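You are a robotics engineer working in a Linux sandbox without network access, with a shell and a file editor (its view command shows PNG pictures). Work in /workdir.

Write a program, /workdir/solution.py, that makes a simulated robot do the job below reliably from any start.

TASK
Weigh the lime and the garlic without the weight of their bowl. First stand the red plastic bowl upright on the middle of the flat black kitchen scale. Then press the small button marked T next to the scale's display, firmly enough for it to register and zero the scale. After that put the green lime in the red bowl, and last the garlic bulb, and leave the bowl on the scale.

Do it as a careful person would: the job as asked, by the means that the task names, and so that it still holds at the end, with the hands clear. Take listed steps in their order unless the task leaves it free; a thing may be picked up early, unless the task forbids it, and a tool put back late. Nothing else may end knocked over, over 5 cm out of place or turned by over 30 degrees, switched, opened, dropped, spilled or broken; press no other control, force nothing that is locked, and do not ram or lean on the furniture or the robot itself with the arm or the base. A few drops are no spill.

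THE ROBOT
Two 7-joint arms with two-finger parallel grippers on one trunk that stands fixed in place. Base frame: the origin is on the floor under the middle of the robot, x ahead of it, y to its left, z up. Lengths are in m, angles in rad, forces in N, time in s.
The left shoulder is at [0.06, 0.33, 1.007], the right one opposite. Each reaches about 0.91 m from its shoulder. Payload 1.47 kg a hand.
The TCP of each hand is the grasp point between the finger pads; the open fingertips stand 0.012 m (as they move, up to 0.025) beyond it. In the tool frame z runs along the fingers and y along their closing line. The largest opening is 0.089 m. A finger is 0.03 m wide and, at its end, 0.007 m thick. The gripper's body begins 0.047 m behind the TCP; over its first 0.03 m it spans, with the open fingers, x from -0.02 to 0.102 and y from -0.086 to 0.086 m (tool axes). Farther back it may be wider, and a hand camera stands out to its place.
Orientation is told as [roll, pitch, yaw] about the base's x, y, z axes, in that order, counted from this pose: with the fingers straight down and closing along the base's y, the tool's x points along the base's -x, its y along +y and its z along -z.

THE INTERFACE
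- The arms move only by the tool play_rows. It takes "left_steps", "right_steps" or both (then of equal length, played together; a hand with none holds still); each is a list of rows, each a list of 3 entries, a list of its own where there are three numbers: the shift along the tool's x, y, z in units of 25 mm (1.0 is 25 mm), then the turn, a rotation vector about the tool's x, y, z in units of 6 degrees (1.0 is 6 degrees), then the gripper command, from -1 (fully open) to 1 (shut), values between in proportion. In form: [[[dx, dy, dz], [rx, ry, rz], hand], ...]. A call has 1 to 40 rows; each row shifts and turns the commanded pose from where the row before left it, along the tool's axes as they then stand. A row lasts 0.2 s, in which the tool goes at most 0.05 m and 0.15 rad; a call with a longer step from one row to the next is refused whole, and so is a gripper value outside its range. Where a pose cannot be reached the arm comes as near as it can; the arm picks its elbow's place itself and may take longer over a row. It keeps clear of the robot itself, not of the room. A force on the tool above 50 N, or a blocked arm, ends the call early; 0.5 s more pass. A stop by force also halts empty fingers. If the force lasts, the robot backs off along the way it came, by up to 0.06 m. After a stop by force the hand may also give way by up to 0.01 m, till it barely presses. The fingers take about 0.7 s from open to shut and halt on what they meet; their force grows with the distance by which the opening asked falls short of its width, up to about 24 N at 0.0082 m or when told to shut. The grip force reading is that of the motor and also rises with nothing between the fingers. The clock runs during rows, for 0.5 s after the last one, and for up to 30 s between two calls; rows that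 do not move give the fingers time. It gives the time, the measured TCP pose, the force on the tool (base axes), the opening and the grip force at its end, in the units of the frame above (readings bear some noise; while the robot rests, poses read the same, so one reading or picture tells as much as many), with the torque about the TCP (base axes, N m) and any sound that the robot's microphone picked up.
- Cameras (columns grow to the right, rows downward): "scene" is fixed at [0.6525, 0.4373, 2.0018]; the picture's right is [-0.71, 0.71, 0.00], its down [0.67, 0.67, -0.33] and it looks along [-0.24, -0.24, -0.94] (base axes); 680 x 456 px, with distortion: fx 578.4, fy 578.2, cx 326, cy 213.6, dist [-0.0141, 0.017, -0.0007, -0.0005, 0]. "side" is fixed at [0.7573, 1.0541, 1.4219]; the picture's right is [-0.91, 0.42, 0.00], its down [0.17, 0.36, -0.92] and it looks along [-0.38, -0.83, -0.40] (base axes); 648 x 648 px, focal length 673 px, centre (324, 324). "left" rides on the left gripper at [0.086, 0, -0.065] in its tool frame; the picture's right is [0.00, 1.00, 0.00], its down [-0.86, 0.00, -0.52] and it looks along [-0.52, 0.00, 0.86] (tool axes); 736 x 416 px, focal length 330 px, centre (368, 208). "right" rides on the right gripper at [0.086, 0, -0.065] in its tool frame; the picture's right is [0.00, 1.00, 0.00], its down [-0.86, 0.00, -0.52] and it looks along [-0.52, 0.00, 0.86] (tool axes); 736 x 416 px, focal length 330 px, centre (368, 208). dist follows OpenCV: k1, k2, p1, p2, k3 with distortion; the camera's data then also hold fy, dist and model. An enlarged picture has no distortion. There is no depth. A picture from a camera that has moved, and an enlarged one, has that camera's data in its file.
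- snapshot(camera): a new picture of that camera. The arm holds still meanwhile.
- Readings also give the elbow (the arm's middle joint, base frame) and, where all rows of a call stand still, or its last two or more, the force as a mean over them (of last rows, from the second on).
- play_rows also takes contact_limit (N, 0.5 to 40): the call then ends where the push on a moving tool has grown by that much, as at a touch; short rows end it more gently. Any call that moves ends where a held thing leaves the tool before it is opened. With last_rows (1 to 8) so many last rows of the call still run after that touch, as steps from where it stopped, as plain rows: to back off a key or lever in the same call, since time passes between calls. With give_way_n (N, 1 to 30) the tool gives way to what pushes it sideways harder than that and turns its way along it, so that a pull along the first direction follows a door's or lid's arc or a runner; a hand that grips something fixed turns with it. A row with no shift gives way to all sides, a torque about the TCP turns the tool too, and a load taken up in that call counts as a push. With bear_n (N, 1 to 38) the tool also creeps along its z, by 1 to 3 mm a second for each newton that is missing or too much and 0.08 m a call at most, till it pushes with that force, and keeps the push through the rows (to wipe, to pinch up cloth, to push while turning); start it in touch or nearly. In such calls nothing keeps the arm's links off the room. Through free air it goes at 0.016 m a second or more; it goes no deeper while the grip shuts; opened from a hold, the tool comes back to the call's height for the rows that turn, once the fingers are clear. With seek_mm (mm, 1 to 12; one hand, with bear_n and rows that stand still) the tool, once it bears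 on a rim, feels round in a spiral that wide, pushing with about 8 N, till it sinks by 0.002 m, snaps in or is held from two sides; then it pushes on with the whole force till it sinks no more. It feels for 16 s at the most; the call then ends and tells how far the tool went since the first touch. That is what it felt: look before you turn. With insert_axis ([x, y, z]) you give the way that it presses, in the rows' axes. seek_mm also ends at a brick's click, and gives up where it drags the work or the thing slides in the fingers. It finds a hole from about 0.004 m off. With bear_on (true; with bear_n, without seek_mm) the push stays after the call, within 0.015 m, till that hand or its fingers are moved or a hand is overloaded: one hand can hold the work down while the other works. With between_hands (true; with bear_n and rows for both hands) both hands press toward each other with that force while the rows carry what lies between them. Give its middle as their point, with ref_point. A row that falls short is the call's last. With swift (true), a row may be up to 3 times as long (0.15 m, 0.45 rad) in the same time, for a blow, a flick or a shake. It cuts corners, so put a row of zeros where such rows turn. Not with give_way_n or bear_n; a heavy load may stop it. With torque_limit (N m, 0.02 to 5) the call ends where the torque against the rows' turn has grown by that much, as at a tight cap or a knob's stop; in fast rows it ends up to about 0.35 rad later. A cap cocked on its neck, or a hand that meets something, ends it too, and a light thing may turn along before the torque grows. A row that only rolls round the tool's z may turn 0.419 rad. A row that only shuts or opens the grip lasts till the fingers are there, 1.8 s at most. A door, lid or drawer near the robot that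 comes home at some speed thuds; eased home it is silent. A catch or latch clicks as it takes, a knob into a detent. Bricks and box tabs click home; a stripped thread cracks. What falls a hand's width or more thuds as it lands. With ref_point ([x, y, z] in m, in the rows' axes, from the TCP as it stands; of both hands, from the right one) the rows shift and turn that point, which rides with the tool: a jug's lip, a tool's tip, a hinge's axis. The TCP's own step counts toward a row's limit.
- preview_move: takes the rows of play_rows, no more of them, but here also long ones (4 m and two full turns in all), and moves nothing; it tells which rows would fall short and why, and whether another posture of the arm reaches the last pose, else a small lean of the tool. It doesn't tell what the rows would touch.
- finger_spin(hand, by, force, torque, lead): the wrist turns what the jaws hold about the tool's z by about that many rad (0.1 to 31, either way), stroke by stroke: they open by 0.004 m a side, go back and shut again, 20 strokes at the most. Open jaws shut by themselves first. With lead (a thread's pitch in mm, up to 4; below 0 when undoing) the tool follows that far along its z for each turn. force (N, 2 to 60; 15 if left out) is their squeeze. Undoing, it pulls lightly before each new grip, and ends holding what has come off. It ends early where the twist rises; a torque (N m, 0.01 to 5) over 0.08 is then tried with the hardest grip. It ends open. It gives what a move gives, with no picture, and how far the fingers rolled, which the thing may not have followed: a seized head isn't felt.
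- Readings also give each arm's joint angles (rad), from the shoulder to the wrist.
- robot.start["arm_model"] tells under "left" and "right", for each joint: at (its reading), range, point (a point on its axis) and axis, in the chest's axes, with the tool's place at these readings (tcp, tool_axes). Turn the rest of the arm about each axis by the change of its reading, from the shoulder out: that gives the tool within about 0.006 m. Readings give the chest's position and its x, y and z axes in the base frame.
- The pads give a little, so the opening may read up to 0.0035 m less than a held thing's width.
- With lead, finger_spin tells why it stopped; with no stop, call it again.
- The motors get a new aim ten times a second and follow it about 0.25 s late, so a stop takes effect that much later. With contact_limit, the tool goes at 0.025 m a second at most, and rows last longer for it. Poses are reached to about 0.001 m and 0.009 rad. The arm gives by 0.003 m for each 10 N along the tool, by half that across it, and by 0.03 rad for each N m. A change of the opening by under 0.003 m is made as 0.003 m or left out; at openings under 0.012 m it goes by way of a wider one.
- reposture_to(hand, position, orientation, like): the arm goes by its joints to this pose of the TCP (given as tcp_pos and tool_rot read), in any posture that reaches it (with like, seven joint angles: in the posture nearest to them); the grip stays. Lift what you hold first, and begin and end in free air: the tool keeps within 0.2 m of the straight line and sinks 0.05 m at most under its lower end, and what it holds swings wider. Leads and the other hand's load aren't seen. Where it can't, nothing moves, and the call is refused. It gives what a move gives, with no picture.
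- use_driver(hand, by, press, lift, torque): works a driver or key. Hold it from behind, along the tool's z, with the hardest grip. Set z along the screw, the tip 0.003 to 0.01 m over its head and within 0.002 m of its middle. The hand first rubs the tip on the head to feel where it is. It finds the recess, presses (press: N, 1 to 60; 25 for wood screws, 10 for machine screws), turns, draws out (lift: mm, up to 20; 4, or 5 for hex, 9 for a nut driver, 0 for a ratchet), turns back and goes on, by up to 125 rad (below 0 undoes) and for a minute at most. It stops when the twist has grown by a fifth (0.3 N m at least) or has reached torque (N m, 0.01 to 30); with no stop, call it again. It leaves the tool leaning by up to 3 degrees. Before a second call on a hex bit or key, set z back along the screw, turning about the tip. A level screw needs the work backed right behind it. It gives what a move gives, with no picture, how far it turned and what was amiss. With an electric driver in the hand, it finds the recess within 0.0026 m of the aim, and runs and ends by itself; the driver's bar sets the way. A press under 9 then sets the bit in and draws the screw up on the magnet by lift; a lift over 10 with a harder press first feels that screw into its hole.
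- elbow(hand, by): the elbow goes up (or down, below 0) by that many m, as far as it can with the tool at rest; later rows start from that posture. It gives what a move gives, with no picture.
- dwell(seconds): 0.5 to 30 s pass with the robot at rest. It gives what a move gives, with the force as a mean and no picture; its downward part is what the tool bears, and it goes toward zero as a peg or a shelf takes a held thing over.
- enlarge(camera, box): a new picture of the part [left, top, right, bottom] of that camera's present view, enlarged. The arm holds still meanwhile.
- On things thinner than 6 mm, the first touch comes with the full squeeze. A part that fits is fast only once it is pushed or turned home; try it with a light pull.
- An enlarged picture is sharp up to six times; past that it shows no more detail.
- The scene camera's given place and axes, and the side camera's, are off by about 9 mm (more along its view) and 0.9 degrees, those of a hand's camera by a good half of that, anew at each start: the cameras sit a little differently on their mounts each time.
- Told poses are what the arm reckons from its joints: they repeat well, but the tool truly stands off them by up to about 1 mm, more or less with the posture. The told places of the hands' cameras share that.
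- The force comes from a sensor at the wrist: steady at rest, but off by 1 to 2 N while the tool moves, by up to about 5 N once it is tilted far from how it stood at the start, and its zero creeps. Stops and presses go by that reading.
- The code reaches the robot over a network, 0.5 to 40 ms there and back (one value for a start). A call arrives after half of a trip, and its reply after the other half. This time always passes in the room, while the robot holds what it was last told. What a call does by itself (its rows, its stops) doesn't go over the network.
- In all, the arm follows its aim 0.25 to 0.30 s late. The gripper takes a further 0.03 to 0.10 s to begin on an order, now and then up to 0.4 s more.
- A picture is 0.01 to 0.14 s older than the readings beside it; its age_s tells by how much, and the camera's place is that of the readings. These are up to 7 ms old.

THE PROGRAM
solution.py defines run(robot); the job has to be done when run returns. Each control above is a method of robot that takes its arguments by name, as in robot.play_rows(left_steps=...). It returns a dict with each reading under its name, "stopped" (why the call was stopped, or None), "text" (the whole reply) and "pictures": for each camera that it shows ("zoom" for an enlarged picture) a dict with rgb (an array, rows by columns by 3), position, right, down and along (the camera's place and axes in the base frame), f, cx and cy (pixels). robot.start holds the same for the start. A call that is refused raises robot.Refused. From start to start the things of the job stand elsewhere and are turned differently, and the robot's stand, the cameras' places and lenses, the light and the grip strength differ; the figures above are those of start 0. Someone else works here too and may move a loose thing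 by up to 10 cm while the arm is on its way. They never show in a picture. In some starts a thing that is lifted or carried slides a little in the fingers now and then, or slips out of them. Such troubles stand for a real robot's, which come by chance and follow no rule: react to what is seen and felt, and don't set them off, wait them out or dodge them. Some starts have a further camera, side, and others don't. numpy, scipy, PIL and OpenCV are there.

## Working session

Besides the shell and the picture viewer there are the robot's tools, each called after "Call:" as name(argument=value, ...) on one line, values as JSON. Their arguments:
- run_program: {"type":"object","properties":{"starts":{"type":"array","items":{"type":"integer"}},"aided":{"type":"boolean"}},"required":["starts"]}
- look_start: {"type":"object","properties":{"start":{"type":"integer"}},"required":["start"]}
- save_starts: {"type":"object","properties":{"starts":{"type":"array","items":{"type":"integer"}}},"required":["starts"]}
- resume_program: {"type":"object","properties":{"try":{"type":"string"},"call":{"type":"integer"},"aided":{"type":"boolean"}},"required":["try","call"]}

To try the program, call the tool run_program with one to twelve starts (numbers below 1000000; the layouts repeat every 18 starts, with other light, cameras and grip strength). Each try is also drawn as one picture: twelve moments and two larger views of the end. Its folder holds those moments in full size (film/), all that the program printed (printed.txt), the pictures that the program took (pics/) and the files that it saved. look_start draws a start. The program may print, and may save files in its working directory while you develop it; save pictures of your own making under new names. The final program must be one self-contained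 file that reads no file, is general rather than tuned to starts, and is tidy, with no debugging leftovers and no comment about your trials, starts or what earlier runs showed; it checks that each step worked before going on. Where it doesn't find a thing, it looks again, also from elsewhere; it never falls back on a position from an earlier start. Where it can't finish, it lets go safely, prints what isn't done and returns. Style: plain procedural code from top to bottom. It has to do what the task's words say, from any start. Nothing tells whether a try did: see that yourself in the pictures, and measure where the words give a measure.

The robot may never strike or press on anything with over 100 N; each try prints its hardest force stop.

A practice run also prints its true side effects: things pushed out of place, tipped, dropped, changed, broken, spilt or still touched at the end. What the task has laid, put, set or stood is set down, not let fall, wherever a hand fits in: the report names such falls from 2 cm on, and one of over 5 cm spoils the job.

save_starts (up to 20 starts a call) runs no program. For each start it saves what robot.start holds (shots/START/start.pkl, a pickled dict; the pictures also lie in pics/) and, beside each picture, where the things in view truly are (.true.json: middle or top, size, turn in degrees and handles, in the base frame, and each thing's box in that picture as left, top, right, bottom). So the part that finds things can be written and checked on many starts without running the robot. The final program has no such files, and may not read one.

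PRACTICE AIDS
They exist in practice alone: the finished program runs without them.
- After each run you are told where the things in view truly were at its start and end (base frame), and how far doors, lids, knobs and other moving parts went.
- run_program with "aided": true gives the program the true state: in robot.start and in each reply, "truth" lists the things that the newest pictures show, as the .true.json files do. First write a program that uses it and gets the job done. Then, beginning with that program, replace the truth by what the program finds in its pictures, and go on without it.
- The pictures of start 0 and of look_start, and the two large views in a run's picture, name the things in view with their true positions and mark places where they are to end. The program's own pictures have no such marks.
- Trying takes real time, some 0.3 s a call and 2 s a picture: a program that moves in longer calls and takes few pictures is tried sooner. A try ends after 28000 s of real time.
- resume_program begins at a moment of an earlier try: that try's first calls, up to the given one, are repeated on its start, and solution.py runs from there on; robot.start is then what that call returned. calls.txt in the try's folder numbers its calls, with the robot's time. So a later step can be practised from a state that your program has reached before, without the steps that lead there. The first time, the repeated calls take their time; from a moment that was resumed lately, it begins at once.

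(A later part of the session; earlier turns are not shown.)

```bash
cd /workdir && cat solution.py
```

```text
"""Weighs the lime and the garlic: bowl onto the scale, press T, then lime and garlic into the bowl.

Before each step both hand cameras sweep the counter. The sweep tells where the things are, whether the
step before worked, and which space is free; grasps and paths are then chosen for the most room.
"""
import itertools

import cv2
import numpy as np
from scipy import ndimage
from scipy.optimize import least_squares
from scipy.spatial.transform import Rotation

# ---------------------------------------------------------------- geometry

HANDS = ("left", "right")
UP = np.array([0.0, 0.0, 1.0])
FINGERS_DOWN = np.diag([-1.0, 1.0, -1.0])


def unit(v):
    v = np.asarray(v, float)
    return v / np.maximum(np.linalg.norm(v, axis=-1, keepdims=True), 1e-9)


def dot(a, b):
    return np.sum(a * b, axis=-1, keepdims=True)


def apart(a, b):
    """Distance as seen from above."""
    return np.linalg.norm((a - b)[..., :2], axis=-1)


def ramp(value, start, end):
    return np.clip((value - start) / (end - start), 0, 1)


def turn(vector):
    return Rotation.from_rotvec(vector).as_matrix()


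def heading(degrees):
    angle = np.radians(degrees)
    return np.stack([np.cos(angle), np.sin(angle), np.zeros_like(angle)], axis=-1)


def attitude(yaw, pitch, roll):
    """Tool axes from degrees. The camera stands out toward the heading yaw; pitch swings the fingertips
    toward that heading and roll swings them to the left of it."""
    angles = np.stack(np.broadcast_arrays(yaw + 180.0, pitch, -1.0 * roll), axis=-1)
    return Rotation.from_euler("ZYX", angles, degrees=True).as_matrix() @ FINGERS_DOWN


def choices(*values):
    """All combinations of the given values, as one array for each argument."""
    return np.array(list(itertools.product(*values)), float).T


# ---------------------------------------------------------------- the arms

FULL_OPENING = 0.089
UPPER_ARM, FOREARM, FOREARM_BEND = 0.2976, 0.3512, 0.2227
WRIST_BACK, WRIST_SIDE = 0.247, 0.076


def shoulder(job, hand):
    start = job["robot"].start
    return np.array(start["chest position"]) + start["arm_model"][hand]["point"][0]


def bearing(job, hand, point):
    offset = point - shoulder(job, hand)
    return np.degrees(np.arctan2(offset[..., 1], offset[..., 0]))


def posture(job, hand, pos, rot):
    """With the elbow up: the wrist's distance from the shoulder, and the turn of the last joint."""
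    along, across = rot[..., 2], rot[..., 0]
    top = pos - WRIST_BACK * along - shoulder(job, hand)
    forearm = unit(top)
    for _ in range(4):
        side = unit(forearm - dot(forearm, along) * along)
        wrist = top - WRIST_SIDE * side
        stretch = np.linalg.norm(wrist, axis=-1, keepdims=True)
        out = wrist / stretch
        cosine = (stretch ** 2 + FOREARM ** 2 - UPPER_ARM ** 2) / (2 * stretch * FOREARM)
        dip = np.arccos(np.clip(cosine, -1, 1)) - FOREARM_BEND
        forearm = out * np.cos(dip) - unit(UP - out[..., 2:] * out) * np.sin(dip)
    twist = np.arctan2(dot(np.cross(side, across), along), dot(side, across))
    return stretch[..., 0], twist[..., 0]


def strain(job, hand, pos, rot):
    """A cost that is 0 for easy poses, a few units near the arm's limits and 100 or more beyond them."""
    stretch, twist = posture(job, hand, pos, rot)
    return (2 * ramp(stretch, 0.60, 0.63) + 100 * (stretch > 0.632) + 3 * ramp(stretch, 0.3, 0.22)
            + 3 * ramp(np.abs(twist), 2.0, 2.65) + 100 * (np.abs(twist) > 2.65))


def note(job, reply):
    job["now"].update(reply)
    return reply


def tool_pose(job, hand):
    rot = Rotation.from_euler("xyz", job["now"][hand + "_tool_rot"]).as_matrix() @ FINGERS_DOWN
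    return np.array(job["now"][hand + "_tcp_pos"]), rot


def still_row(job, hand):
    return [[0, 0, 0], [0, 0, 0], float(np.clip(1 - 2 * job["opening"][hand] / FULL_OPENING, -1, 1))]


def rows_through(job, hand, poses, step):
    pos, rot = tool_pose(job, hand)
    rows = []
    for next_pos, next_rot in poses:
        shift = next_pos - pos
        spin = Rotation.from_matrix(rot.T @ next_rot).as_rotvec()
        count = int(max(np.linalg.norm(shift) / step, np.linalg.norm(spin) / 0.145)) + 1
        for i in range(count):
            axes = rot @ turn(spin * i / count)
            rows.append([(axes.T @ shift / count / 0.025).tolist(), (np.degrees(spin) / count / 6).tolist(),
                         still_row(job, hand)[2]])
        pos, rot = next_pos, next_rot
    return rows


def play(job, rows, **options):
    """Plays rows for one hand or both; tells why they were stopped, or None."""
    count = max(map(len, rows.values()))
    rows = {hand: own + [still_row(job, hand)] * (count - len(own)) for hand, own in rows.items()}
    for i in range(0, count, 40):
        reply = job["robot"].play_rows(**{hand + "_steps": own[i:i + 40] for hand, own in rows.items()}, **options)
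        if note(job, reply)["stopped"]:
            return reply["stopped"]
    return None


def is_at(job, hand, pos, rot, tolerance):
    here, axes = tool_pose(job, hand)
    return np.linalg.norm(here - pos) < tolerance and np.abs(axes - rot).max() < 0.04 + 4 * tolerance


def move(job, hand, poses, step=0.045, **options):
    """Moves a hand through poses; tells whether it came to the last of them unhindered."""
    stopped = play(job, {hand: rows_through(job, hand, poses, step)}, **options)
    return not stopped and is_at(job, hand, *poses[-1], 0.012)


def set_opening(job, hand, opening):
    job["opening"][hand] = opening
    play(job, {hand: [still_row(job, hand)] * 3})
    return job["now"][hand + "_opening"]


def holds(job, hand):
    """Whether something keeps the shut fingers apart; after a stop they are first given time."""
    if job["now"].get("stopped"):
        set_opening(job, hand, 0.0)
    return job["now"][hand + "_opening"] > 0.001


def borne(job, hand):
    """The downward force on the resting tool."""
    return -note(job, job["robot"].dwell(seconds=1.0))[hand + "_contact_force"][2]


def swing(job, hand, pos, rot, step):
    """Poses on the straight way to a pose, turning the way round that the last joint allows."""
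    here, axes = tool_pose(job, hand)
    model = job["robot"].start["arm_model"][hand]
    twist_now = job["now"][hand + "_joint angles"][6] * np.dot(model["axis"][6], model["tool_axes"][2])
    ends = []
    for point, tool, twist in ((here, axes, twist_now), (pos, rot, posture(job, hand, pos, rot)[1])):
        yaw, pitch, roll = Rotation.from_matrix(tool @ FINGERS_DOWN).as_euler("ZYX", degrees=True)
        yaw -= 180 + bearing(job, hand, point)
        ends.append(np.r_[point, yaw - 360 * np.round((yaw + np.degrees(twist)) / 360), pitch, -roll])
    change = ends[1] - ends[0]
    change[3] += bearing(job, hand, pos) - bearing(job, hand, here)
    way = np.linspace(*ends, int(max(np.linalg.norm(change[:3]) / step, np.linalg.norm(change[3:]) / 7)) + 2)
    return way[:, :3], attitude(way[:, 3] + bearing(job, hand, way[:, :3]), way[:, 4], way[:, 5])


# ---------------------------------------------------------------- cameras

CELL = 0.002
MAP_SHAPE = (230, 680)


def blur(image, sigma):
    return cv2.GaussianBlur(np.asarray(image, np.float32), (0, 0), sigma)


def disc(radius):
    return cv2.getStructuringElement(cv2.MORPH_ELLIPSE, (2 * radius + 1, 2 * radius + 1))


def as_view(picture, hand):
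    """A picture with its camera; colours and brightness are reckoned against the speckled stone in it."""
    rgb = blur(picture["rgb"], 0.7) + 1
    grey = rgb.mean(axis=2)
    red, blue = np.log(rgb[..., 0] / rgb[..., 1]), np.log(rgb[..., 2] / rgb[..., 1])
    speckle = np.abs(grey - cv2.medianBlur((grey - 1).astype(np.uint8), 15) - 1) > 0.08 * grey + 2
    stone = (blur(speckle, 6) > 0.35) & (np.abs(red) < 0.4) & (np.abs(blue) < 0.5)
    if stone.sum() < 2000:
        stone = np.abs(red) <= np.percentile(np.abs(red), 40)
    axes = np.array([picture["right"], picture["down"], picture["along"]], float)
    pos = np.array(picture["position"], float)
    return {"hand": hand, "grey": grey, "light": grey / np.median(grey[stone]),
            "red": red - np.median(red[stone]), "blue": blue - np.median(blue[stone]),
            "told": (pos, axes), "pos": pos, "axes": axes,
            "f": picture["f"], "centre": np.array([picture["cx"], picture["cy"]]) - 0.5}


def remount(view, error):
    """Corrects a view's camera place by the shift and turn of the camera on its mount."""
    pos, axes = view["told"]
    view["pos"], view["axes"] = pos + axes.T @ error[:3], turn(error[3:]) @ axes
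    return view


def look(job, hand):
    return remount(as_view(job["robot"].snapshot(camera=hand)["pictures"][hand], hand), job["mount"][hand])


def project(view, points):
    seen = (points - view["pos"]) @ view["axes"].T
    return view["centre"] + view["f"] * seen[..., :2] / np.maximum(seen[..., 2:], 1e-4)


def rays(view, pixels):
    flat = (np.asarray(pixels, float) - view["centre"]) / view["f"]
    return unit(flat @ view["axes"][:2] + view["axes"][2])


def on_level(view, pixels, z):
    ray = rays(view, pixels)
    return view["pos"] + ray * (z - view["pos"][2]) / np.minimum(ray[..., 2:], -1e-3)


def flatten(view, image, corner, down, right, shape):
    """Resamples an image on a plane: cell (i, j) is the point corner + i * down + j * right."""
    lens = np.array([[view["f"], 0, view["centre"][0]], [0, view["f"], view["centre"][1]], [0, 0, 1]])
    warp = lens @ view["axes"] @ np.column_stack([right, down, corner - view["pos"]])
    return cv2.warpPerspective(image, warp, shape[::-1], flags=cv2.INTER_LINEAR | cv2.WARP_INVERSE_MAP)


def map_corner(job, height=0.0):
    return np.array([job["edge"] - 0.04, -0.62, job["top"] + height])


def map_cells(job):
    return map_corner(job) + CELL * np.stack([*np.indices(MAP_SHAPE), np.zeros(MAP_SHAPE)], axis=-1)


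def from_above(job, view, image, height=0.0):
    return flatten(view, image, map_corner(job, height), [CELL, 0, 0], [0, CELL, 0], MAP_SHAPE)


def features(grey, mask=None):
    image = np.clip(np.sqrt(grey) * 16, 0, 255).astype(np.uint8)
    points, marks = cv2.SIFT_create(2500, contrastThreshold=0.02).detectAndCompute(image, mask)
    return np.array([p.pt for p in points]).reshape(-1, 2) - 0.25, marks


def matches(first, second):
    if min(len(first[0]), len(second[0])) < 8:
        return np.zeros((0, 2)), np.zeros((0, 2))
    found = cv2.BFMatcher().knnMatch(first[1], second[1], k=2)
    pairs = np.array([(a.queryIdx, a.trainIdx) for a, b in found if a.distance < 0.75 * b.distance], int).reshape(-1, 2)
    return first[0][pairs[:, 0]], second[0][pairs[:, 1]]


def crossing(origins, directions):
    """The point nearest to a bundle of rays (the last but one axis runs over the rays)."""
    across = np.eye(3) - directions[..., :, None] * directions[..., None, :]
    return np.linalg.solve(across.sum(axis=-3) + 1e-9 * np.eye(3), (across @ origins[..., None]).sum(axis=-3))[..., 0]


def find_counter(pairs):
    """Height and front edge of the counter, from pairs of views a hand's width apart."""
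    points = np.zeros((0, 3))
    for one, two in pairs:
        here, there = matches(features(one["grey"]), features(two["grey"]))
        directions = np.stack([rays(one, here), rays(two, there)], axis=1)
        points = np.vstack([points, crossing(np.array([one["pos"], two["pos"]]), directions)])
    points = points[(points[:, 0] > 0.3) & (points[:, 2] > 0.5) & (points[:, 2] < 1.15)]
    level = np.abs(points[:, 2, None] - points[:, 2]) < 0.008
    if level.sum(axis=1).max(initial=0) < 40:
        return None
    points = points[level[level.sum(axis=1).argmax()]]
    return np.median(points[:, 2]), np.percentile(points[:, 0], 2) - 0.01


def calibrate(job, views):
    """Finds the mounting errors of both hand cameras and the height at which all views of the stone agree."""
    marks = []
    for view in views:
        grey = from_above(job, view, view["grey"])
        marks.append(features(grey, cv2.erode((grey > 0).astype(np.uint8), np.ones((13, 13)))))
    links = []
    for i, one in enumerate(views):
        for j, two in enumerate(views[:i]):
            here, there = matches(marks[i], marks[j])
            close = np.linalg.norm(here - there, axis=1) * CELL < 0.045
            spots = [map_corner(job) + CELL * np.c_[cells[close, ::-1], np.zeros(close.sum())] for cells in (here, there)]
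            if close.sum() >= 8:
                links.append((one, two, project(one, spots[0]), project(two, spots[1])))

    def misfit(guess):
        job["mount"] = {"left": guess[:6], "right": guess[6:12]}
        for view in views:
            remount(view, job["mount"][view["hand"]])
        gaps = [(on_level(one, here, guess[12]) - on_level(two, there, guess[12]))[:, :2].ravel()
                for one, two, here, there in links]
        return np.concatenate(gaps + [0.2 * guess[:12]]) * 1000

    guess = np.r_[job["mount"]["left"], job["mount"]["right"], job["top"]]
    for loss in ("soft_l1", "cauchy"):
        guess = least_squares(misfit, guess, loss=loss, x_scale=0.005, max_nfev=40).x
    job["top"] = guess[12]
    return np.sum(np.abs(misfit(guess)) < 1.0) > 300


# ---------------------------------------------------------------- finding things

BOWL_PROFILE = np.array([[0.0, 0.040], [0.006, 0.049], [0.012, 0.056], [0.02, 0.064], [0.03, 0.070], [0.04, 0.074],
                         [0.05, 0.077], [0.061, 0.079]])
BOWL_HEIGHT, BOWL_RADIUS = BOWL_PROFILE[-1]
SCALE_HEIGHT = 0.018
DISPLAY_SIZE = (0.061, 0.0255)
DISPLAY_TO_BUTTON, DISPLAY_TO_PAN = 0.0555, 0.104
FOOD = {"lime": {"radius": 0.0235, "rest": 0.021, "weight": 0.7},
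        "garlic": {"radius": 0.022, "rest": 0.017, "weight": 0.4}}
COLOURS = ("light", "red", "blue")


def likeness(name, light, red, blue):
    """How much each pixel has the colour of the lime or of the garlic, from 0 to 1."""
    red, blue = blur(red, 1), blur(blue, 1)
    if name == "lime":
        return ramp(blue, -0.25, -0.5) * ramp(red, 0.15, -0.05)
    return ramp(light, 1.1, 1.45) * ramp(red + blue, 0.015, 0.055) * ramp(red, 0.4, 0.25)


def roundness(image, radius):
    """How well a filled disc of that radius (in cells) with an empty ring round it fits at each place."""
    reach = int(1.6 * radius)
    distance = np.hypot(*np.mgrid[-reach:reach + 1, -reach:reach + 1]) / radius
    inside, ring = ramp(distance, 1.0, 0.8), ramp(distance, 1.0, 1.2) * (distance < 1.55)
    return cv2.filter2D(image, -1, inside / inside.sum() - ring / ring.sum(), borderType=cv2.BORDER_CONSTANT)


def sight(view, name, near):
    """The direction in which this view shows the food close to a given point, or None."""
    line = unit(near - view["pos"])
    if line @ view["axes"][2] < 0.5:
        return None
    right = unit(np.cross(view["axes"][1], line)) / 1000
    down = np.cross(line, right)
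    light, red, blue = (flatten(view, view[key], near - 60 * (right + down), down, right, (121, 121)) for key in COLOURS)
    shade = np.clip(np.percentile(light, 55), 0.5, 1.0)
< truncated lines 365-876 >
...d, list(zip(*swing(job, hand, pos, rot, 0.04))))
        note(job, job["robot"].elbow(hand=hand, by=0.1))


def look_from(job, poses):
    """Takes both hands to their poses and a picture with each."""
    play(job, {hand: rows_through(job, hand, list(zip(*swing(job, hand, *pose, 0.04)))[1:], 0.045) + [still_row(job, hand)]
               for hand, pose in zip(HANDS, poses)})
    return [look(job, hand) for hand in HANDS]


def sweep(job, tour):
    """Views from each station of a tour, and last from the hands' rests."""
    views = []
    for stations in tour:
        views += look_from(job, [station_pose(job, hand, stations) for hand in HANDS])
    for hand in HANDS:
        straighten(job, hand, REST)
    return views + [look(job, hand) for hand in HANDS]


def measure_counter(job):
    """Finds the counter from in front of it; tells whether that worked."""
    for ahead, pitch in ((0.34, 50), (0.38, 60)):
        rounds = [look_from(job, [(shoulder(job, hand) + [ahead, side * out, 0.2], attitude(0, pitch, 0))
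                                  for hand, side in zip(HANDS, (1, -1))]) for out in (-0.07, 0.03)]
        counter = find_counter(list(zip(*rounds)))
        if counter:
            job["top"], job["edge"] = counter
            for hand in HANDS:
                straighten(job, hand, REST)
            return True
    return False


def steady_views(job, tours):
    """Views of the counter during which nothing on it was moved."""
    for _ in range(3):
        first = [look(job, hand) for hand in HANDS]
        views = [view for tour in tours for view in sweep(job, tour)]
        job["calibrated"] = job["calibrated"] or calibrate(job, views)
        if not any(changed(job, remount(before, job["mount"][before["hand"]]), after)
                   for before, after in zip(first, views[-2:])):
            break
    return views


def survey(job):
    """Where the things are now (None for food that is not found), or None without the bowl or the scale."""
    job["opening"] = dict.fromkeys(HANDS, 0.0)
    for tours in ([SWEEP], [WIDER_SWEEP, SWEEP]):
        views = steady_views(job, tours)
        scene = {"bowl": find_bowl(job, views), "scale": find_scale(job, views)}
        scene.update({name: find_food(job, views, name) for name in FOOD})
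        missing = [name for name in scene if scene[name] is None]
        if job["calibrated"] and not missing:
            break
    if missing:
        print("Not in sight:", ", ".join(missing))
    # The bowl or food can hide the display by which the scale is found.
    scene["scale"] = job["scale"] = scene["scale"] or job["scale"]
    if scene["bowl"] is None or scene["scale"] is None:
        return None
    foods = {name: scene[name] for name in FOOD if scene[name] is not None}
    for name, middle in foods.items():
        if middle[2] < job["top"] + FOOD[name]["rest"] + 0.006:
            middle[2] = job["top"] + FOOD[name]["rest"]
    return {**scene, "heights": clutter_heights(job, views, foods)}


def unmoved(job, place, shift):
    """Whether a close look bears out the survey. An unclear look is overruled once a new survey upholds the place."""
    upheld = any(apart(place, old) < 0.004 for old in job["doubted"])
    if upheld if shift is None else np.linalg.norm(shift) < (0.016 if upheld else 0.008):
        return True
    job["doubted"].append(place)
    return False


def on_middle(scene, tolerance):
    bowl, pan = scene["bowl"], scene["scale"]["pan"]
    return apart(bowl["foot"], pan) < tolerance and abs(bowl["foot"][2] - pan[2]) < 0.008 and bowl["mouth"][2] > 0.99


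def in_bowl(scene, name):
    foot = scene["bowl"]["foot"]
    return scene[name] is not None and apart(scene[name], foot) < 0.058 and 0.01 < scene[name][2] - foot[2] < 0.058


# ---------------------------------------------------------------- the steps

STEPS = {"bowl": "stand the bowl on the middle of the scale", "tare": "zero the scale",
         "lime": "put the lime in the bowl", "garlic": "put the garlic in the bowl"}
TRIES = 8


def withdraw(job, hand, space):
    """Takes an empty hand clear of the counter and to its rest."""
    pos, rot = station_pose(job, hand, CLEAR)
    if not move(job, hand, route(job, hand, space, pos, rot)):
        here, axes = tool_pose(job, hand)
        move(job, hand, [(np.r_[here[0] - 0.03, here[1], pos[2]], axes), (np.r_[pos[0], here[1], pos[2]], axes)])
    straighten(job, hand, CLEAR)
    straighten(job, hand, REST)


def back_out(job, hand, distance):
    pos, rot = tool_pose(job, hand)
    move(job, hand, [(pos - distance * rot[:, 2], rot)], step=0.02)


def grasp(job, plan, widths):
    """Goes down from above the planned pose and shuts; if the fingers do not end within widths, backs away."""
    hand, pos, rot = plan["hand"], plan["pos"], plan["rot"]
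    if is_at(job, hand, plan["above"], rot, 0.012):
        move(job, hand, [(pos, rot)], contact_limit=5)
    if is_at(job, hand, pos, rot, 0.005) and widths[0] < set_opening(job, hand, 0.0) < widths[1]:
        return True
    job["failed"].append((hand, pos, rot))
    set_opening(job, hand, plan["opening"])
    if is_at(job, hand, pos, rot, 0.06):
        move(job, hand, [(plan["above"], rot)], step=0.02)
    return False


def bring(job, hand, space, load, pos, rot):
    """Carries what the hand holds to a pose; tells whether it got there."""
    if holds(job, hand):
        move(job, hand, route(job, hand, space, pos, rot, load))
    return holds(job, hand) and is_at(job, hand, pos, rot, 0.02)


def lower(job, hand, pos, rot):
    """Lowers a load till it touches, which is expected at the given pose. An early touch is felt for twice."""
    for _ in range(3):
        before = tool_pose(job, hand)[0][2]
        way = [(pos + 0.012 * UP, rot)] if before > pos[2] + 0.014 else []
        move(job, hand, way + [(pos - 0.012 * UP, rot)], step=0.004, contact_limit=3)
        height = tool_pose(job, hand)[0][2]
        if height < pos[2] + 0.005 or before - height < 0.002 or not holds(job, hand):
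            break


def set_down(job, hand):
    """Lowers a load straight onto whatever is beneath."""
    pos, rot = tool_pose(job, hand)
    move(job, hand, [(np.r_[pos[:2], job["top"]], rot)], step=0.005, contact_limit=3)


def put_back(job, plan, space, load):
    """Sets down a load that did not get to its goal, if possible where it was taken."""
    hand = plan["hand"]
    if bring(job, hand, space, load, plan["pos"] + 0.04 * UP, plan["rot"]):
        lower(job, hand, plan["pos"], plan["rot"])
    elif holds(job, hand):
        set_down(job, hand)
    else:
        print("The load slipped out of the", hand, "hand.")


def stand_on_pan(job, scene, plan, space):
    """Carries the pinched bowl to the pan and lowers it there; tells whether it got there."""
    hand, scale = plan["hand"], scene["scale"]
    load = (bowl_points(scene["bowl"]) - plan["pos"]) @ plan["rot"]
    move(job, hand, [(plan["pos"] + 0.02 * UP, plan["rot"])], step=0.01)
    for _ in range(2):
        _, goal, rot = plan_bowl_place(job, hand, space, scale["pan"], plan["side"])
        if not bring(job, hand, space, load, goal + 0.03 * UP - 0.012 * heading(bearing(job, hand, goal)), rot):
            put_back(job, plan, space, load)
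            return False
        seen = find_scale(job, [look(job, other) for other in HANDS if other != hand])
        if seen is None or apart(seen["pan"], scale["pan"]) < 0.012:
            break
        scale = seen
    lower(job, hand, goal, rot)
    return True


def carry_bowl(job, scene):
    """One try at getting the bowl to the middle of the pan. A bowl that stands on the pan already is slid."""
    space, crowded = free_space(job, scene, "bowl"), free_space(job, scene)
    bowl, pan = scene["bowl"], scene["scale"]["pan"]
    plan = plan_bowl_grip(job, scene, space) if bowl["mouth"][2] > 0.6 else None
    if plan is None:
        return
    hand, pos, rot = plan["hand"], plan["pos"], plan["rot"]
    job["opening"][hand] = plan["opening"]
    move(job, hand, route(job, hand, crowded, plan["above"], rot))
    if unmoved(job, bowl["foot"], bowl_shift(look(job, hand), bowl)) and grasp(job, plan, (0.001, 0.014)):
        if on_middle(scene, 0.03):
            move(job, hand, [(pos + (pan - bowl["foot"]) * [1, 1, 0], rot)], step=0.004, contact_limit=8)
        elif stand_on_pan(job, scene, plan, space):
            crowded = free_space(job, {**scene, "bowl": {"foot": pan, "mouth": UP}})
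        set_opening(job, hand, 0.016)
        set_opening(job, hand, 0.03)
        back_out(job, hand, 0.06)
    withdraw(job, hand, crowded)


def press_tare(job, scene):
    """Presses T, harder each time, till the display reads zero; tells whether it does."""
    space, scale = free_space(job, scene), scene["scale"]
    hand = min(HANDS, key=lambda side: apart(shoulder(job, side), scale["button"]))
    over_button = UP * (0.003 + tip_reach(0.0))
    turns = np.arange(-135, 136, 15.0)
    rots = attitude(bearing(job, hand, scale["button"]) + turns, 0, 0)
    pos = scale["button"] + over_button
    upper = np.vstack([body_points(), [point for point in finger_points(0.0) if point[2] < -0.01]])
    score = 1000 * np.minimum(room(job, space, pos, rots, upper), 0.02) - strain(job, hand, pos, rots) - np.abs(turns) / 90
    rot = rots[score.argmax()]
    outward = bearing(job, hand, scale["display"])
    reading = (scale["display"] - 0.07 * heading(outward) + 0.12 * UP, attitude(outward, 32, 0))
    job["opening"][hand] = 0.0
    pressed = zero = False
    for force in (10, 20, 30, 38, None):
        move(job, hand, route(job, hand, space, *reading))
        view = look(job, hand)
        seen = find_scale(job, [view])
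        if not (unmoved(job, scale["button"], seen and seen["button"] - scale["button"])
                and unmoved(job, scene["bowl"]["foot"], bowl_shift(view, scene["bowl"]))):
            break
        zero = pressed and shows_zero(view, seen or scale)
        pos = (seen or scale)["button"] + over_button
        if zero or force is None or not move(job, hand, route(job, hand, space, pos + 0.06 * UP, rot)):
            break
        move(job, hand, [(pos + 0.008 * UP, rot)], contact_limit=4)
        if is_at(job, hand, pos, rot, 0.012):
            move(job, hand, [(pos - 0.006 * UP, rot)], step=0.002, contact_limit=3)
            play(job, {hand: [still_row(job, hand)] * 6}, bear_n=force)
            pressed = True
        back_out(job, hand, 0.07)
    withdraw(job, hand, space)
    return zero


def bowl_in_place(job, hand, bowl, over):
    """Whether the bowl still stands where it stood. If the fingers hide it from beside, looks again from over it."""
    shift = bowl_shift(look(job, hand), bowl)
    if (shift is None or np.linalg.norm(shift) > 0.008) and move(job, hand, [over], step=0.03):
        shift = bowl_shift(look(job, hand), bowl)
    return unmoved(job, bowl["foot"], shift)


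def deliver_food(job, scene, name, plan, space):
    """Lifts the gripped food and sets it down in the bowl, or where the other hand can reach it."""
    hand, pos, rot, bowl = plan["hand"], plan["pos"], plan["rot"], scene["bowl"]
    held = (scene[name] - pos) @ rot
    load = held + FOOD[name]["radius"] * unit(choices(*[(-1, 0, 1)] * 3).T)
    ways = ways_onto_counter(job, space, name) if plan["relay"] else ways_into_bowl(scene, name)
    score, paths, rots = plan_food_place(job, hand, space, ways, held, job["now"][hand + "_opening"])
    k = np.argmax(score - 0.7 * np.abs(posture(job, hand, paths[:, 0], rots)[1] - posture(job, hand, pos, rot)[1]))
    beside, over, inside, *push, goal = [(point, rots[k]) for point in paths[k]]
    move(job, hand, [(plan["above"], rot)], step=0.015)
    if borne(job, hand) - plan["empty"] > FOOD[name]["weight"] + 0.75:
        # Something else has been caught along with the food.
        job["failed"].append((hand, pos, rot))
        move(job, hand, [(pos, rot)], step=0.005, contact_limit=5)
    elif (bring(job, hand, space, load, *beside) and (plan["relay"] or bowl_in_place(job, hand, bowl, over))
          and holds(job, hand) and move(job, hand, [over, inside], step=0.03)):
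        move(job, hand, push, step=0.004, contact_limit=3)
        lower(job, hand, *goal)
    else:
        put_back(job, plan, space, load)


def carry_food(job, scene, name):
    """One try at getting the lime or the garlic into the bowl."""
    space, crowded = free_space(job, scene, name), free_space(job, scene)
    middle = scene[name]
    plan = plan_food_grip(job, scene, space, name) if middle is not None else None
    if plan is None:
        return
    hand = plan["hand"]
    job["opening"][hand] = plan["opening"]
    move(job, hand, route(job, hand, crowded, plan["above"], plan["rot"]))
    plan["empty"] = borne(job, hand)
    if unmoved(job, middle, food_shift(look(job, hand), name, middle)) and grasp(job, plan, (0.028, 0.058)):
        width = job["now"][hand + "_opening"]
        deliver_food(job, scene, name, plan, space)
        set_opening(job, hand, max(width, job["now"][hand + "_opening"]) + RELEASE)
        here, axes = tool_pose(job, hand)
        move(job, hand, [(here + 0.04 * UP - 0.045 * axes[:, 2], axes)], step=0.015)
    withdraw(job, hand, crowded)


def weigh(job):
    """Does the first step that a new look shows undone, till none is left or one has failed too often."""
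    tried, zeroed = [], False
    scene = survey(job) if measure_counter(job) else None
    while scene is not None:
        tolerance = 0.015 if zeroed or tried.count("bowl") > 3 else 0.012
        done = {"bowl": on_middle(scene, tolerance), "tare": zeroed, **{name: in_bowl(scene, name) for name in FOOD}}
        job["undone"] = [step for step in STEPS if not done[step]]
        if not job["undone"] or tried.count(job["undone"][0]) == TRIES:
            break
        step = job["undone"][0]
        tried.append(step)
        if step == "bowl":
            carry_bowl(job, scene)
            zeroed = zeroed and any(done[name] for name in FOOD)
        elif step == "tare":
            zeroed = press_tare(job, scene)
        else:
            carry_food(job, scene, step)
        scene = survey(job)


def run(robot):
    job = {"robot": robot, "now": dict(robot.start), "opening": dict.fromkeys(HANDS, 0.0), "undone": list(STEPS),
           "mount": dict.fromkeys(HANDS, np.zeros(6)), "calibrated": False, "scale": None, "failed": [], "doubted": []}
    try:
        weigh(job)
    except robot.Refused as reason:
        print("The robot refused a move:", reason)
        for hand in HANDS:
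            if job["opening"][hand] == 0 and job["scale"] and holds(job, hand):
                set_down(job, hand)
                set_opening(job, hand, job["now"][hand + "_opening"] + RELEASE)
                back_out(job, hand, 0.07)
    if job["undone"]:
        print("Not done:", "; ".join(STEPS[step] for step in job["undone"]))
    else:
        print("The lime and the garlic are in the bowl on the zeroed scale.")
```

```bash
cd /workdir && cat runs/015_start3016/calls.txt | cut -c1-170 | grep -v snapshot | sed -n 1,140p; cat runs/015_start3016/pics/143_right.json; ls runs/015_start3016/film
```

```text
1 6.2 s play_rows
4 7.7 s play_rows
7 9.7 s reposture_to
8 10.7 s reposture_to
11 13.4 s play_rows
14 15.5 s play_rows
17 17.6 s play_rows
20 20.3 s play_rows
23 21.9 s reposture_to
24 24.3 s reposture_to
27 32.8 s play_rows
29 36.3 s play_rows
30 37.5 s reposture_to
31 39.5 s reposture_to
34 42.2 s play_rows
37 44.3 s play_rows
40 46.6 s play_rows
43 49.3 s play_rows
46 51.0 s reposture_to
47 53.4 s reposture_to
50 59.5 s play_rows
52 62.6 s play_rows
53 64.1 s play_rows
54 65.1 s play_rows
55 71.3 s play_rows
57 74.2 s play_rows
58 75.9 s play_rows
59 77.3 s play_rows
60 78.8 s play_rows
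61 83.2 s play_rows
62 84.8 s reposture_to
63 86.8 s reposture_to
66 89.4 s play_rows
69 91.7 s play_rows
72 93.8 s play_rows
75 96.5 s play_rows
78 98.2 s reposture_to
79 100.6 s reposture_to
82 104.0 s play_rows
84 106.1 s play_rows
85 108.7 s play_rows
86 111.0 s play_rows
87 112.7 s play_rows
88 114.2 s play_rows
89 116.2 s play_rows
91 117.9 s play_rows
92 118.7 s reposture_to
93 120.7 s reposture_to
96 123.4 s play_rows
99 125.6 s play_rows
102 127.7 s play_rows
105 130.4 s play_rows
108 132.0 s reposture_to
109 134.4 s reposture_to
112 143.2 s play_rows
113 144.7 s dwell
115 147.9 s play_rows
116 149.5 s play_rows
117 150.9 s play_rows
118 152.4 s dwell
119 156.4 s play_rows
121 157.9 s play_rows
123 159.3 s play_rows
124 160.8 s play_rows
125 162.6 s play_rows
126 164.0 s play_rows
127 165.7 s play_rows
128 168.3 s play_rows
129 170.5 s reposture_to
130 172.7 s reposture_to
133 175.5 s play_rows
136 177.6 s play_rows
139 179.8 s play_rows
142 182.5 s play_rows
145 184.3 s reposture_to
146 186.7 s reposture_to
149 194.5 s play_rows
150 196.0 s dwell
152 199.2 s play_rows
153 200.8 s play_rows
154 202.3 s play_rows
155 203.8 s dwell
156 207.2 s play_rows
157 208.3 s play_rows
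158 209.9 s play_rows
159 211.8 s play_rows
160 215.8 s play_rows
161 217.8 s reposture_to
162 219.8 s reposture_to
165 222.4 s play_rows
168 225.3 s play_rows
171 227.6 s play_rows
174 230.3 s play_rows
177 232.0 s reposture_to
178 234.5 s reposture_to
181 241.6 s play_rows
182 243.1 s dwell
184 246.2 s play_rows
185 247.8 s play_rows
186 249.2 s play_rows
187 250.7 s dwell
188 256.3 s play_rows
190 257.9 s play_rows
192 259.2 s play_rows
193 260.5 s play_rows
194 262.5 s play_rows
195 263.7 s play_rows
196 264.8 s play_rows
197 266.1 s play_rows
198 267.9 s play_rows
199 270.1 s play_rows
200 271.6 s reposture_to
201 273.6 s reposture_to
204 277.1 s play_rows
207 280.0 s play_rows
210 282.1 s play_rows
213 284.7 s play_rows
216 287.1 s reposture_to
217 289.6 s reposture_to
{"position": [0.724, -0.1821, 1.0992], "right": [0.897, -0.4055, 0.1759], "down": [-0.4408, -0.7922, 0.4221], "along": [-0.0319, -0.4562, -0.8893], "f": 330.3, "cx": 368.0, "cy": 208.0, "age_s": 0.027}00_0s.png
01_20s.png
02_47s.png
03_65s.png
04_83s.png
05_104s.png
06_118s.png
07_143s.png
08_168s.png
09_207s.png
10_246s.png
11_290s.png
```

View /workdir/runs/015_start3016/film.png

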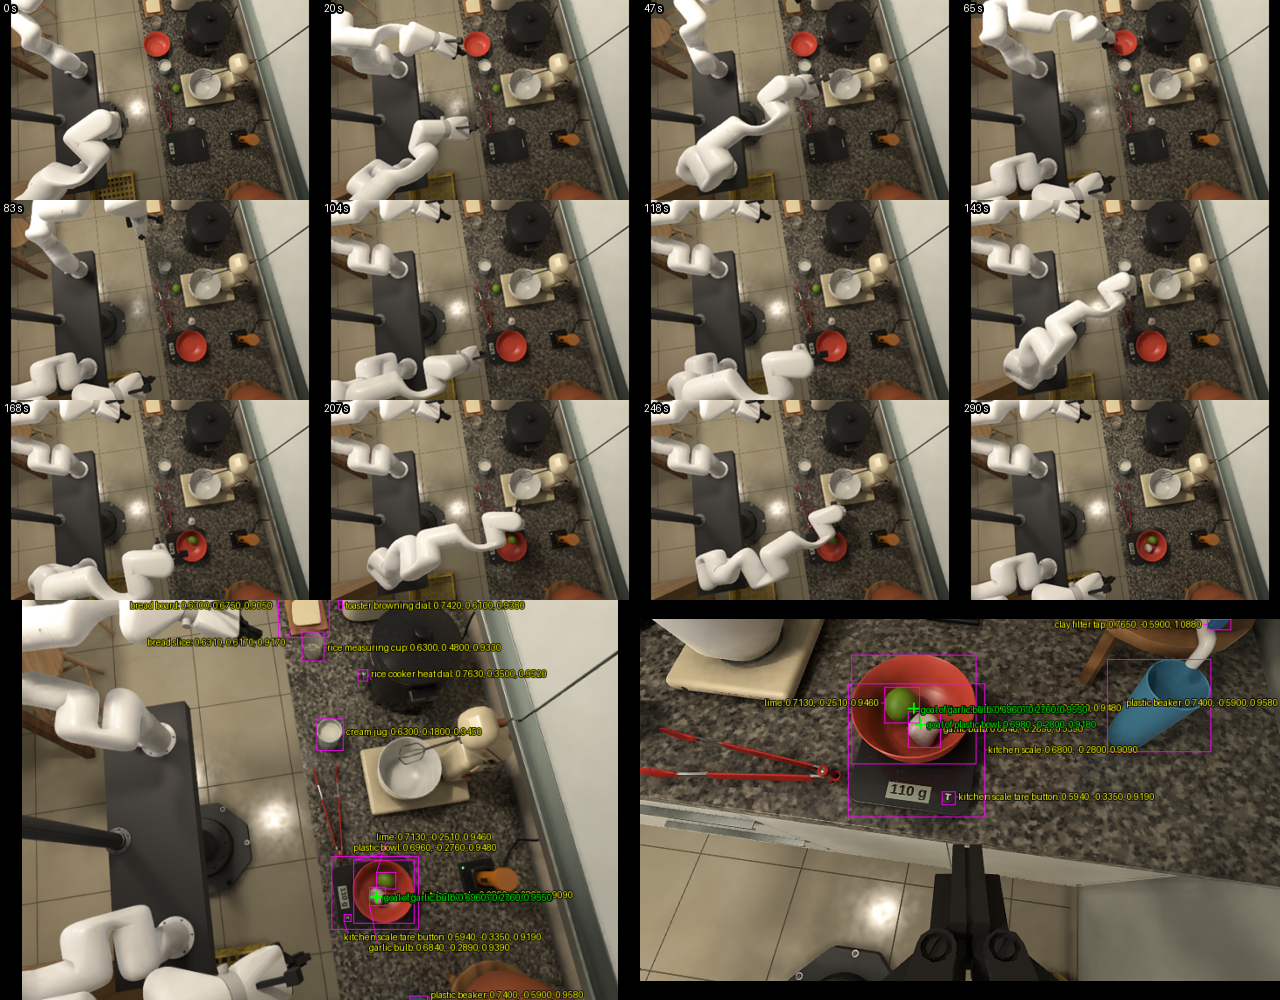

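```bash
cd /workdir && sed -n 362,620p solution.py
```

```text
    down = np.cross(line, right)
    light, red, blue = (flatten(view, view[key], near - 60 * (right + down), down, right, (121, 121)) for key in COLOURS)
    shade = np.clip(np.percentile(light, 55), 0.5, 1.0)
    fit = roundness(likeness(name, light / shade, red, blue), FOOD[name]["radius"] * 1000)[38:83, 38:83]
    row, column = np.unravel_index(fit.argmax(), fit.shape)
    if fit.max() < 0.55 or max(abs(row - 22), abs(column - 22)) == 22:
        return None
    return unit(near + (row - 22) * down + (column - 22) * right - view["pos"])


def fix_food(views, name, near):
    """The middle of the food where the views' sightings cross, and how many views agree on it."""
    seen = [(view["pos"], sight(view, name, near)) for view in views]
    seen = [pair for pair in seen if pair[1] is not None]
    while len(seen) >= 2:
        origins, directions = (np.array(part) for part in zip(*seen))
        middle = crossing(origins, directions)
        miss = np.linalg.norm(np.cross(middle - origins, directions), axis=1)
        if miss.max() < 0.004:
            return middle, len(seen) * ((directions @ directions.T).min() < 0.98)
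        del seen[miss.argmax()]
    return near, 0


def find_food(job, views, name):
    """The middle of the lime or the garlic, whether it lies on the counter or on something low."""
    best, most = None, 1
    for height in (0.02, 0.045, 0.075):
        flats = [[from_above(job, view, view[key], height) for key in COLOURS] for view in views]
        cover = np.sum([flat[0] > 0 for flat in flats], axis=0, dtype=np.float32)
        votes = sum(likeness(name, *flat) for flat in flats) / np.maximum(cover, 2)
        fit = roundness(votes, FOOD[name]["radius"] / CELL)
        for cell in np.argwhere((fit > 0.25) & (fit == ndimage.maximum_filter(fit, 21))):
            middle, count = fix_food(views, name, map_corner(job, height) + CELL * np.r_[cell, 0])
            if count > most and 0.005 < middle[2] - job["top"] < 0.1:
                best, most = middle, count
    return best


def food_shift(view, name, middle):
    """How far one view shows the food moved sideways from where it was, or None if it is not seen near there."""
    line = sight(view, name, middle)
    return None if line is None else view["pos"] + line * (middle[2] - view["pos"][2]) / min(line[2], -0.1) - middle


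def bowl_outline(view):
    """Rays along the free outline of the largest red patch, and the ray to its middle."""
    red = cv2.morphologyEx((view["red"] > 0.5).astype(np.uint8), cv2.MORPH_OPEN, disc(11))
    outlines = cv2.findContours(red, cv2.RETR_EXTERNAL, cv2.CHAIN_APPROX_NONE)[0]
    outline = max(outlines, key=cv2.contourArea, default=None)
    if outline is None or cv2.contourArea(outline) < 4000:
        return None
    hull = cv2.convexHull(outline)
    pixels = outline[::4, 0].astype(float)
    free = np.array([cv2.pointPolygonTest(hull, tuple(p), True) < 1.5 for p in pixels])
    free &= (pixels > 3).all(axis=1) & (pixels < np.array(red.shape[::-1]) - 4).all(axis=1)
    return (view["pos"], rays(view, pixels[free]), rays(view, pixels.mean(axis=0))) if free.sum() > 15 else None


def bowl_misfit(seen, middle, axes):
    """By how many mm each outline ray misses the surface of a bowl with that middle and those axes."""
    misses = []
    for pos, edge, _ in seen:
        start, ray = (pos - middle) @ axes, edge @ axes
        length = (BOWL_PROFILE[:, 0] - BOWL_HEIGHT / 2 - start[2]) / ray[:, 2:]
        radius = np.hypot(start[0] + length * ray[:, :1], start[1] + length * ray[:, 1:2])
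        misses.append((radius - BOWL_PROFILE[:, 1]).min(axis=1) * 1000)
    return np.concatenate(misses)


def fit_outline(misfit, guess):
    """The best fit near a guess, and the share of the outline that it explains."""
    for loss in ("soft_l1", "cauchy"):
        guess = least_squares(misfit, guess, loss=loss, f_scale=1.5, x_scale="jac", max_nfev=40).x
    return np.mean(np.abs(misfit(guess)) < 3.0), guess


def find_bowl(job, views):
    """Fits the bowl's shape to its outlines: the middle of its foot and the way that its mouth faces."""
    seen = [outline for outline in map(bowl_outline, views) if outline]
    best, most = None, 0.5
    for pos, _, ray in sorted(seen, key=lambda outline: -len(outline[1]))[:3 * (len(seen) > 1)]:
        for way_up in (1, -1):
            share, fit = fit_outline(lambda g: np.r_[bowl_misfit(seen, g[:3], turn([*g[3:], 0]) * way_up), g[3:] * 10],
                                     np.r_[pos + ray * (job["top"] + 0.045 - pos[2]) / min(ray[2], -0.1), 0, 0])
            if share > most and 0.01 < fit[2] - job["top"] < 0.16:
                mouth = turn([*fit[3:], 0])[:, 2] * way_up
                best, most = {"foot": fit[:3] - mouth * BOWL_HEIGHT / 2, "mouth": mouth}, share
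    return best


def bowl_axes(bowl):
    return Rotation.align_vectors([bowl["mouth"]], [UP])[0].as_matrix()


def bowl_points(bowl):
    rings = [radius * heading(np.arange(0, 360, 15.0)) + height * UP
             for height, radius in [(0, 0.02), *BOWL_PROFILE[[0, 2, 4, 7]]]]
    return bowl["foot"] + np.vstack(rings) @ bowl_axes(bowl).T


def bowl_shift(view, bowl):
    """How far one view shows the bowl moved sideways from where it was, or None if it is not seen."""
    seen = bowl_outline(view)
    if seen is None:
        return None
    middle, axes = bowl["foot"] + bowl["mouth"] * BOWL_HEIGHT / 2, bowl_axes(bowl)
    share, fit = fit_outline(lambda g: bowl_misfit([seen], np.r_[g, middle[2]], axes), middle[:2])
    return np.r_[fit - middle[:2], 0] if share > 0.5 else None


def scale_patch(view, display, ahead, half_width, half_depth, cell):
    """The scale's top round its display as it is read: the far side is up."""
    right = np.cross(ahead, UP)
    shape = (round(2 * half_depth / cell) + 1, round(2 * half_width / cell) + 1)
    return flatten(view, view["light"], display + half_depth * ahead - half_width * right, -cell * ahead, cell * right, shape)


def find_scale(job, views):
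    """Finds the pale display with the T beside it on black, which fixes the button and the middle of the pan."""
    down, right = np.mgrid[-16:17, -70:71] / 1000
    panel = (np.abs(right) < DISPLAY_SIZE[0] / 2) & (np.abs(down) < DISPLAY_SIZE[1] / 2)
    digits = (np.abs(right) < 0.018) & (np.abs(down) < 0.008)
    letter = np.hypot(right - DISPLAY_TO_BUTTON, down) < 0.004
    pattern = blur(panel - 0.25 * digits + 0.8 * letter, 1)
    found = []
    for view in views:
        pale = (view["light"] > 1.2) & (view["red"] < -0.04) | (view["grey"] > 240)
        pale = cv2.morphologyEx(from_above(job, view, pale.astype(np.uint8), SCALE_HEIGHT), cv2.MORPH_CLOSE, disc(1))
        for outline in cv2.findContours(pale, cv2.RETR_LIST, cv2.CHAIN_APPROX_SIMPLE)[0]:
            (column, row), sides, angle = cv2.minAreaRect(outline)
            if not (0.05 < max(sides) * CELL < 0.07 and 0.016 < min(sides) * CELL < 0.033):
                continue
            middle = map_corner(job, SCALE_HEIGHT) + CELL * np.array([row, column, 0])
            angle = (0 if sides[0] > sides[1] else 90) - angle
            tries = []
            for degrees in np.r_[-6:7, 174:187]:
                ahead = heading(angle + degrees)
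                patch = scale_patch(view, middle, ahead, 0.076, 0.022, 0.001)
                fit = cv2.matchTemplate(patch, pattern, cv2.TM_CCOEFF_NORMED)
                i, j = np.unravel_index(fit.argmax(), fit.shape)
                patch = patch[i:i + 33, j:j + 141]
                if patch[letter].mean() > 1.4 * np.median(patch[right > 0.04]) > 0:
                    tries.append((fit.max(), middle + ((6 - i) * ahead + (j - 6) * np.cross(ahead, UP)) / 1000, ahead))
            found += sorted(tries, key=lambda entry: entry[0])[-1:]
    top = max(found, key=lambda entry: entry[0], default=None)
    if top is None or top[0] < 0.8:
        return None
    good = [entry for entry in found if entry[0] > top[0] - 0.03 and np.linalg.norm(entry[1] - top[1]) < 0.006]
    display, ahead = np.mean([entry[1] for entry in good], axis=0), unit(np.sum([entry[2] for entry in good], axis=0))
    return {"display": display, "ahead": ahead, "pan": display + DISPLAY_TO_PAN * ahead,
            "button": display + DISPLAY_TO_BUTTON * np.cross(ahead, UP)}


def shows_zero(view, scale):
    """Whether the display reads "0 g": two signs, of which the first is a ring."""
    patch = scale_patch(view, scale["display"], scale["ahead"], 0.028, 0.0105, 0.00025)
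    ink = patch < (np.percentile(patch, 80) + np.percentile(patch, 2)) / 2
    labels, _ = ndimage.label(ink.sum(axis=0) >= 4)
    signs = [span for span, in ndimage.find_objects(labels) if span.stop - span.start > 12]
    if len(signs) != 2 or signs[1].stop - signs[0].start > 135:
        return False
    first = ink[:, signs[0]]
    hole = ndimage.binary_fill_holes(np.pad(first, ((1, 0), (0, 0)), constant_values=True))[1:] & ~first
    heights = [rows.stop - rows.start for rows, _ in ndimage.find_objects(ndimage.label(hole)[0])]
    return max(heights, default=0) > 0.5 * first.any(axis=1).sum()


def changed(job, before, after):
    """Whether something on the counter has moved between two views from the same place."""
    one, two = ([blur(from_above(job, view, view[key], 0.02), 1.5) for key in COLOURS] for view in (before, after))
    light = np.log((one[0] + 0.1) / (two[0] + 0.1))
    differs = (np.abs(light) > 0.3) | (np.abs(one[1] - two[1]) > 0.25) | (np.abs(one[2] - two[2]) > 0.25)
    for view in (before, after):
        differs &= blur(from_above(job, view, np.ones_like(view["grey"]), 0.02), 1.5) > 0.99
    return cv2.erode(differs[30:].astype(np.uint8), disc(5), borderValue=0).any()


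# ---------------------------------------------------------------- what stands in the way

TALL, LAYER = 0.16, 0.004


def bare_counter(job, views):
    """For each view, the cells in which it shows the counter itself: there its speckle matches other views'."""
    speckles, masks = [], []
    for view in views:
        light = np.log(blur(from_above(job, view, view["light"]), 0.6) + 0.05)
        red, blue = from_above(job, view, view["red"]), from_above(job, view, view["blue"])
        bright = cv2.morphologyEx((light > 0.45).astype(np.uint8), cv2.MORPH_OPEN, disc(2)) > 0
        smooth = np.abs(light - blur(light, 1.5)) < 0.025
        smooth = cv2.morphologyEx(smooth.astype(np.uint8), cv2.MORPH_OPEN, disc(3))
        other = (np.abs(red) > 0.3) | (np.abs(blue) > 0.3) | (light < -2.5) | (smooth > 0)
        other |= bright & (cv2.dilate(smooth, disc(8)) > 0)
        mask = 1.0 - cv2.dilate(other.astype(np.float32), disc(1))
        speckles.append((light - blur(light * mask, 2.5) / (blur(mask, 2.5) + 1e-3)) * mask)
        masks.append(mask)
    votes = np.zeros((len(views),) + MAP_SHAPE, np.float32)
    for i, one in enumerate(speckles):
        for j, two in enumerate(speckles[:i]):
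            both = masks[i] * masks[j]
            power = np.sqrt(blur(one * one * both, 4) * blur(two * two * both, 4))
            agreement = ramp(blur(one * two, 4) / (power + 1e-4), 0.5, 0.85) * both * (blur(both, 4) > 0.3)
            votes[i] += agreement
            votes[j] += agreement
    return [cv2.morphologyEx((vote > 0.9).astype(np.uint8), cv2.MORPH_OPEN, disc(1)) for vote in votes]


def clutter_heights(job, views, foods):
    """Upper bounds for the height of things: all space through which some view sees bare counter is free."""
    levels = np.arange(0, TALL + 0.06, LAYER)
    free = np.zeros((len(levels),) + MAP_SHAPE, bool)
    cells = map_cells(job)
    for view, bare in zip(views, bare_counter(job, views)):
        over = bare.copy()
        for name, middle in foods.items():
            if sight(view, name, middle) is not None:
                miss = np.linalg.norm(np.cross(unit(cells - view["pos"]), middle - view["pos"]), axis=-1)
                over |= miss < FOOD[name]["radius"] + 0.005
        over = cv2.morphologyEx(over, cv2.MORPH_CLOSE, disc(7))
        row, column, rise = (view["pos"] - map_corner(job)) / CELL
        for k, level in enumerate(levels):
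            shrink = max(1 - level / CELL / rise, 0.01)
            warp = np.array([[shrink, 0, column * (1 - shrink)], [0, shrink, row * (1 - shrink)]])
            free[k] |= cv2.warpAffine(bare if level < 0.034 else over, warp, MAP_SHAPE[::-1]) > 0
    # A gap under an overhang is no top: the space has to stay free for some way up.
    count = np.cumsum(free, axis=0, dtype=np.int16)
    top = free[:-15] & (count[15:] - count[:-15] >= 13)
    heights = np.where(free.any(axis=0), np.maximum(levels[free.argmax(axis=0)], 0.1), TALL)
    heights = np.where(top.any(axis=0), np.minimum(levels[top.argmax(axis=0)], heights), heights)
    heights[cells[..., 0] < job["edge"] + 0.025] = 0
    return ndimage.median_filter(np.minimum(heights, TALL), 3)


def bridged(heights):
    """Joins thin things across short gaps, where bright steel mirrors the counter and passes for it."""
    solid = (heights > 0.012).astype(np.uint8)
    thin = solid - cv2.morphologyEx(solid, cv2.MORPH_OPEN, disc(4))
    rows, columns = np.mgrid[-14:15, -14:15]
    for x, y, _ in heading(np.arange(0, 180, 5.0)):
        line = np.abs(rows * y - columns * x) <= 0.5
        short, long = ((line & (np.hypot(rows, columns) < half)).astype(np.uint8) for half in (7.5, 14.5))
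        joined = cv2.morphologyEx(cv2.morphologyEx(thin, cv2.MORPH_OPEN, short), cv2.MORPH_CLOSE, long)
        heights = np.maximum(heights, 0.028 * joined)
    return heights


def free_space(job, scene, *without):
    """Signed distance to the nearest thing for each cell above the counter; what is TALL has no upper end."""
    cells, heights = map_cells(job), scene["heights"].copy()
    scale, bowl = scene["scale"], scene["bowl"]
    foods = {name: scene[name] for name in FOOD if scene[name] is not None}
    radius = apart(cells, bowl["foot"] + bowl["mouth"] * BOWL_HEIGHT)
    heights[radius < BOWL_RADIUS + 0.008] = 0
    if len(foods) == 2:
        heights[apart(cells, foods["lime"]) + apart(cells, foods["garlic"]) < 0.072] = 0
    for name, middle in foods.items():
        beside = apart(cells, middle) - FOOD[name]["radius"]
        heights[(beside < 0.005) | (beside < 0.011) & (heights < 0.014)] = 0
```

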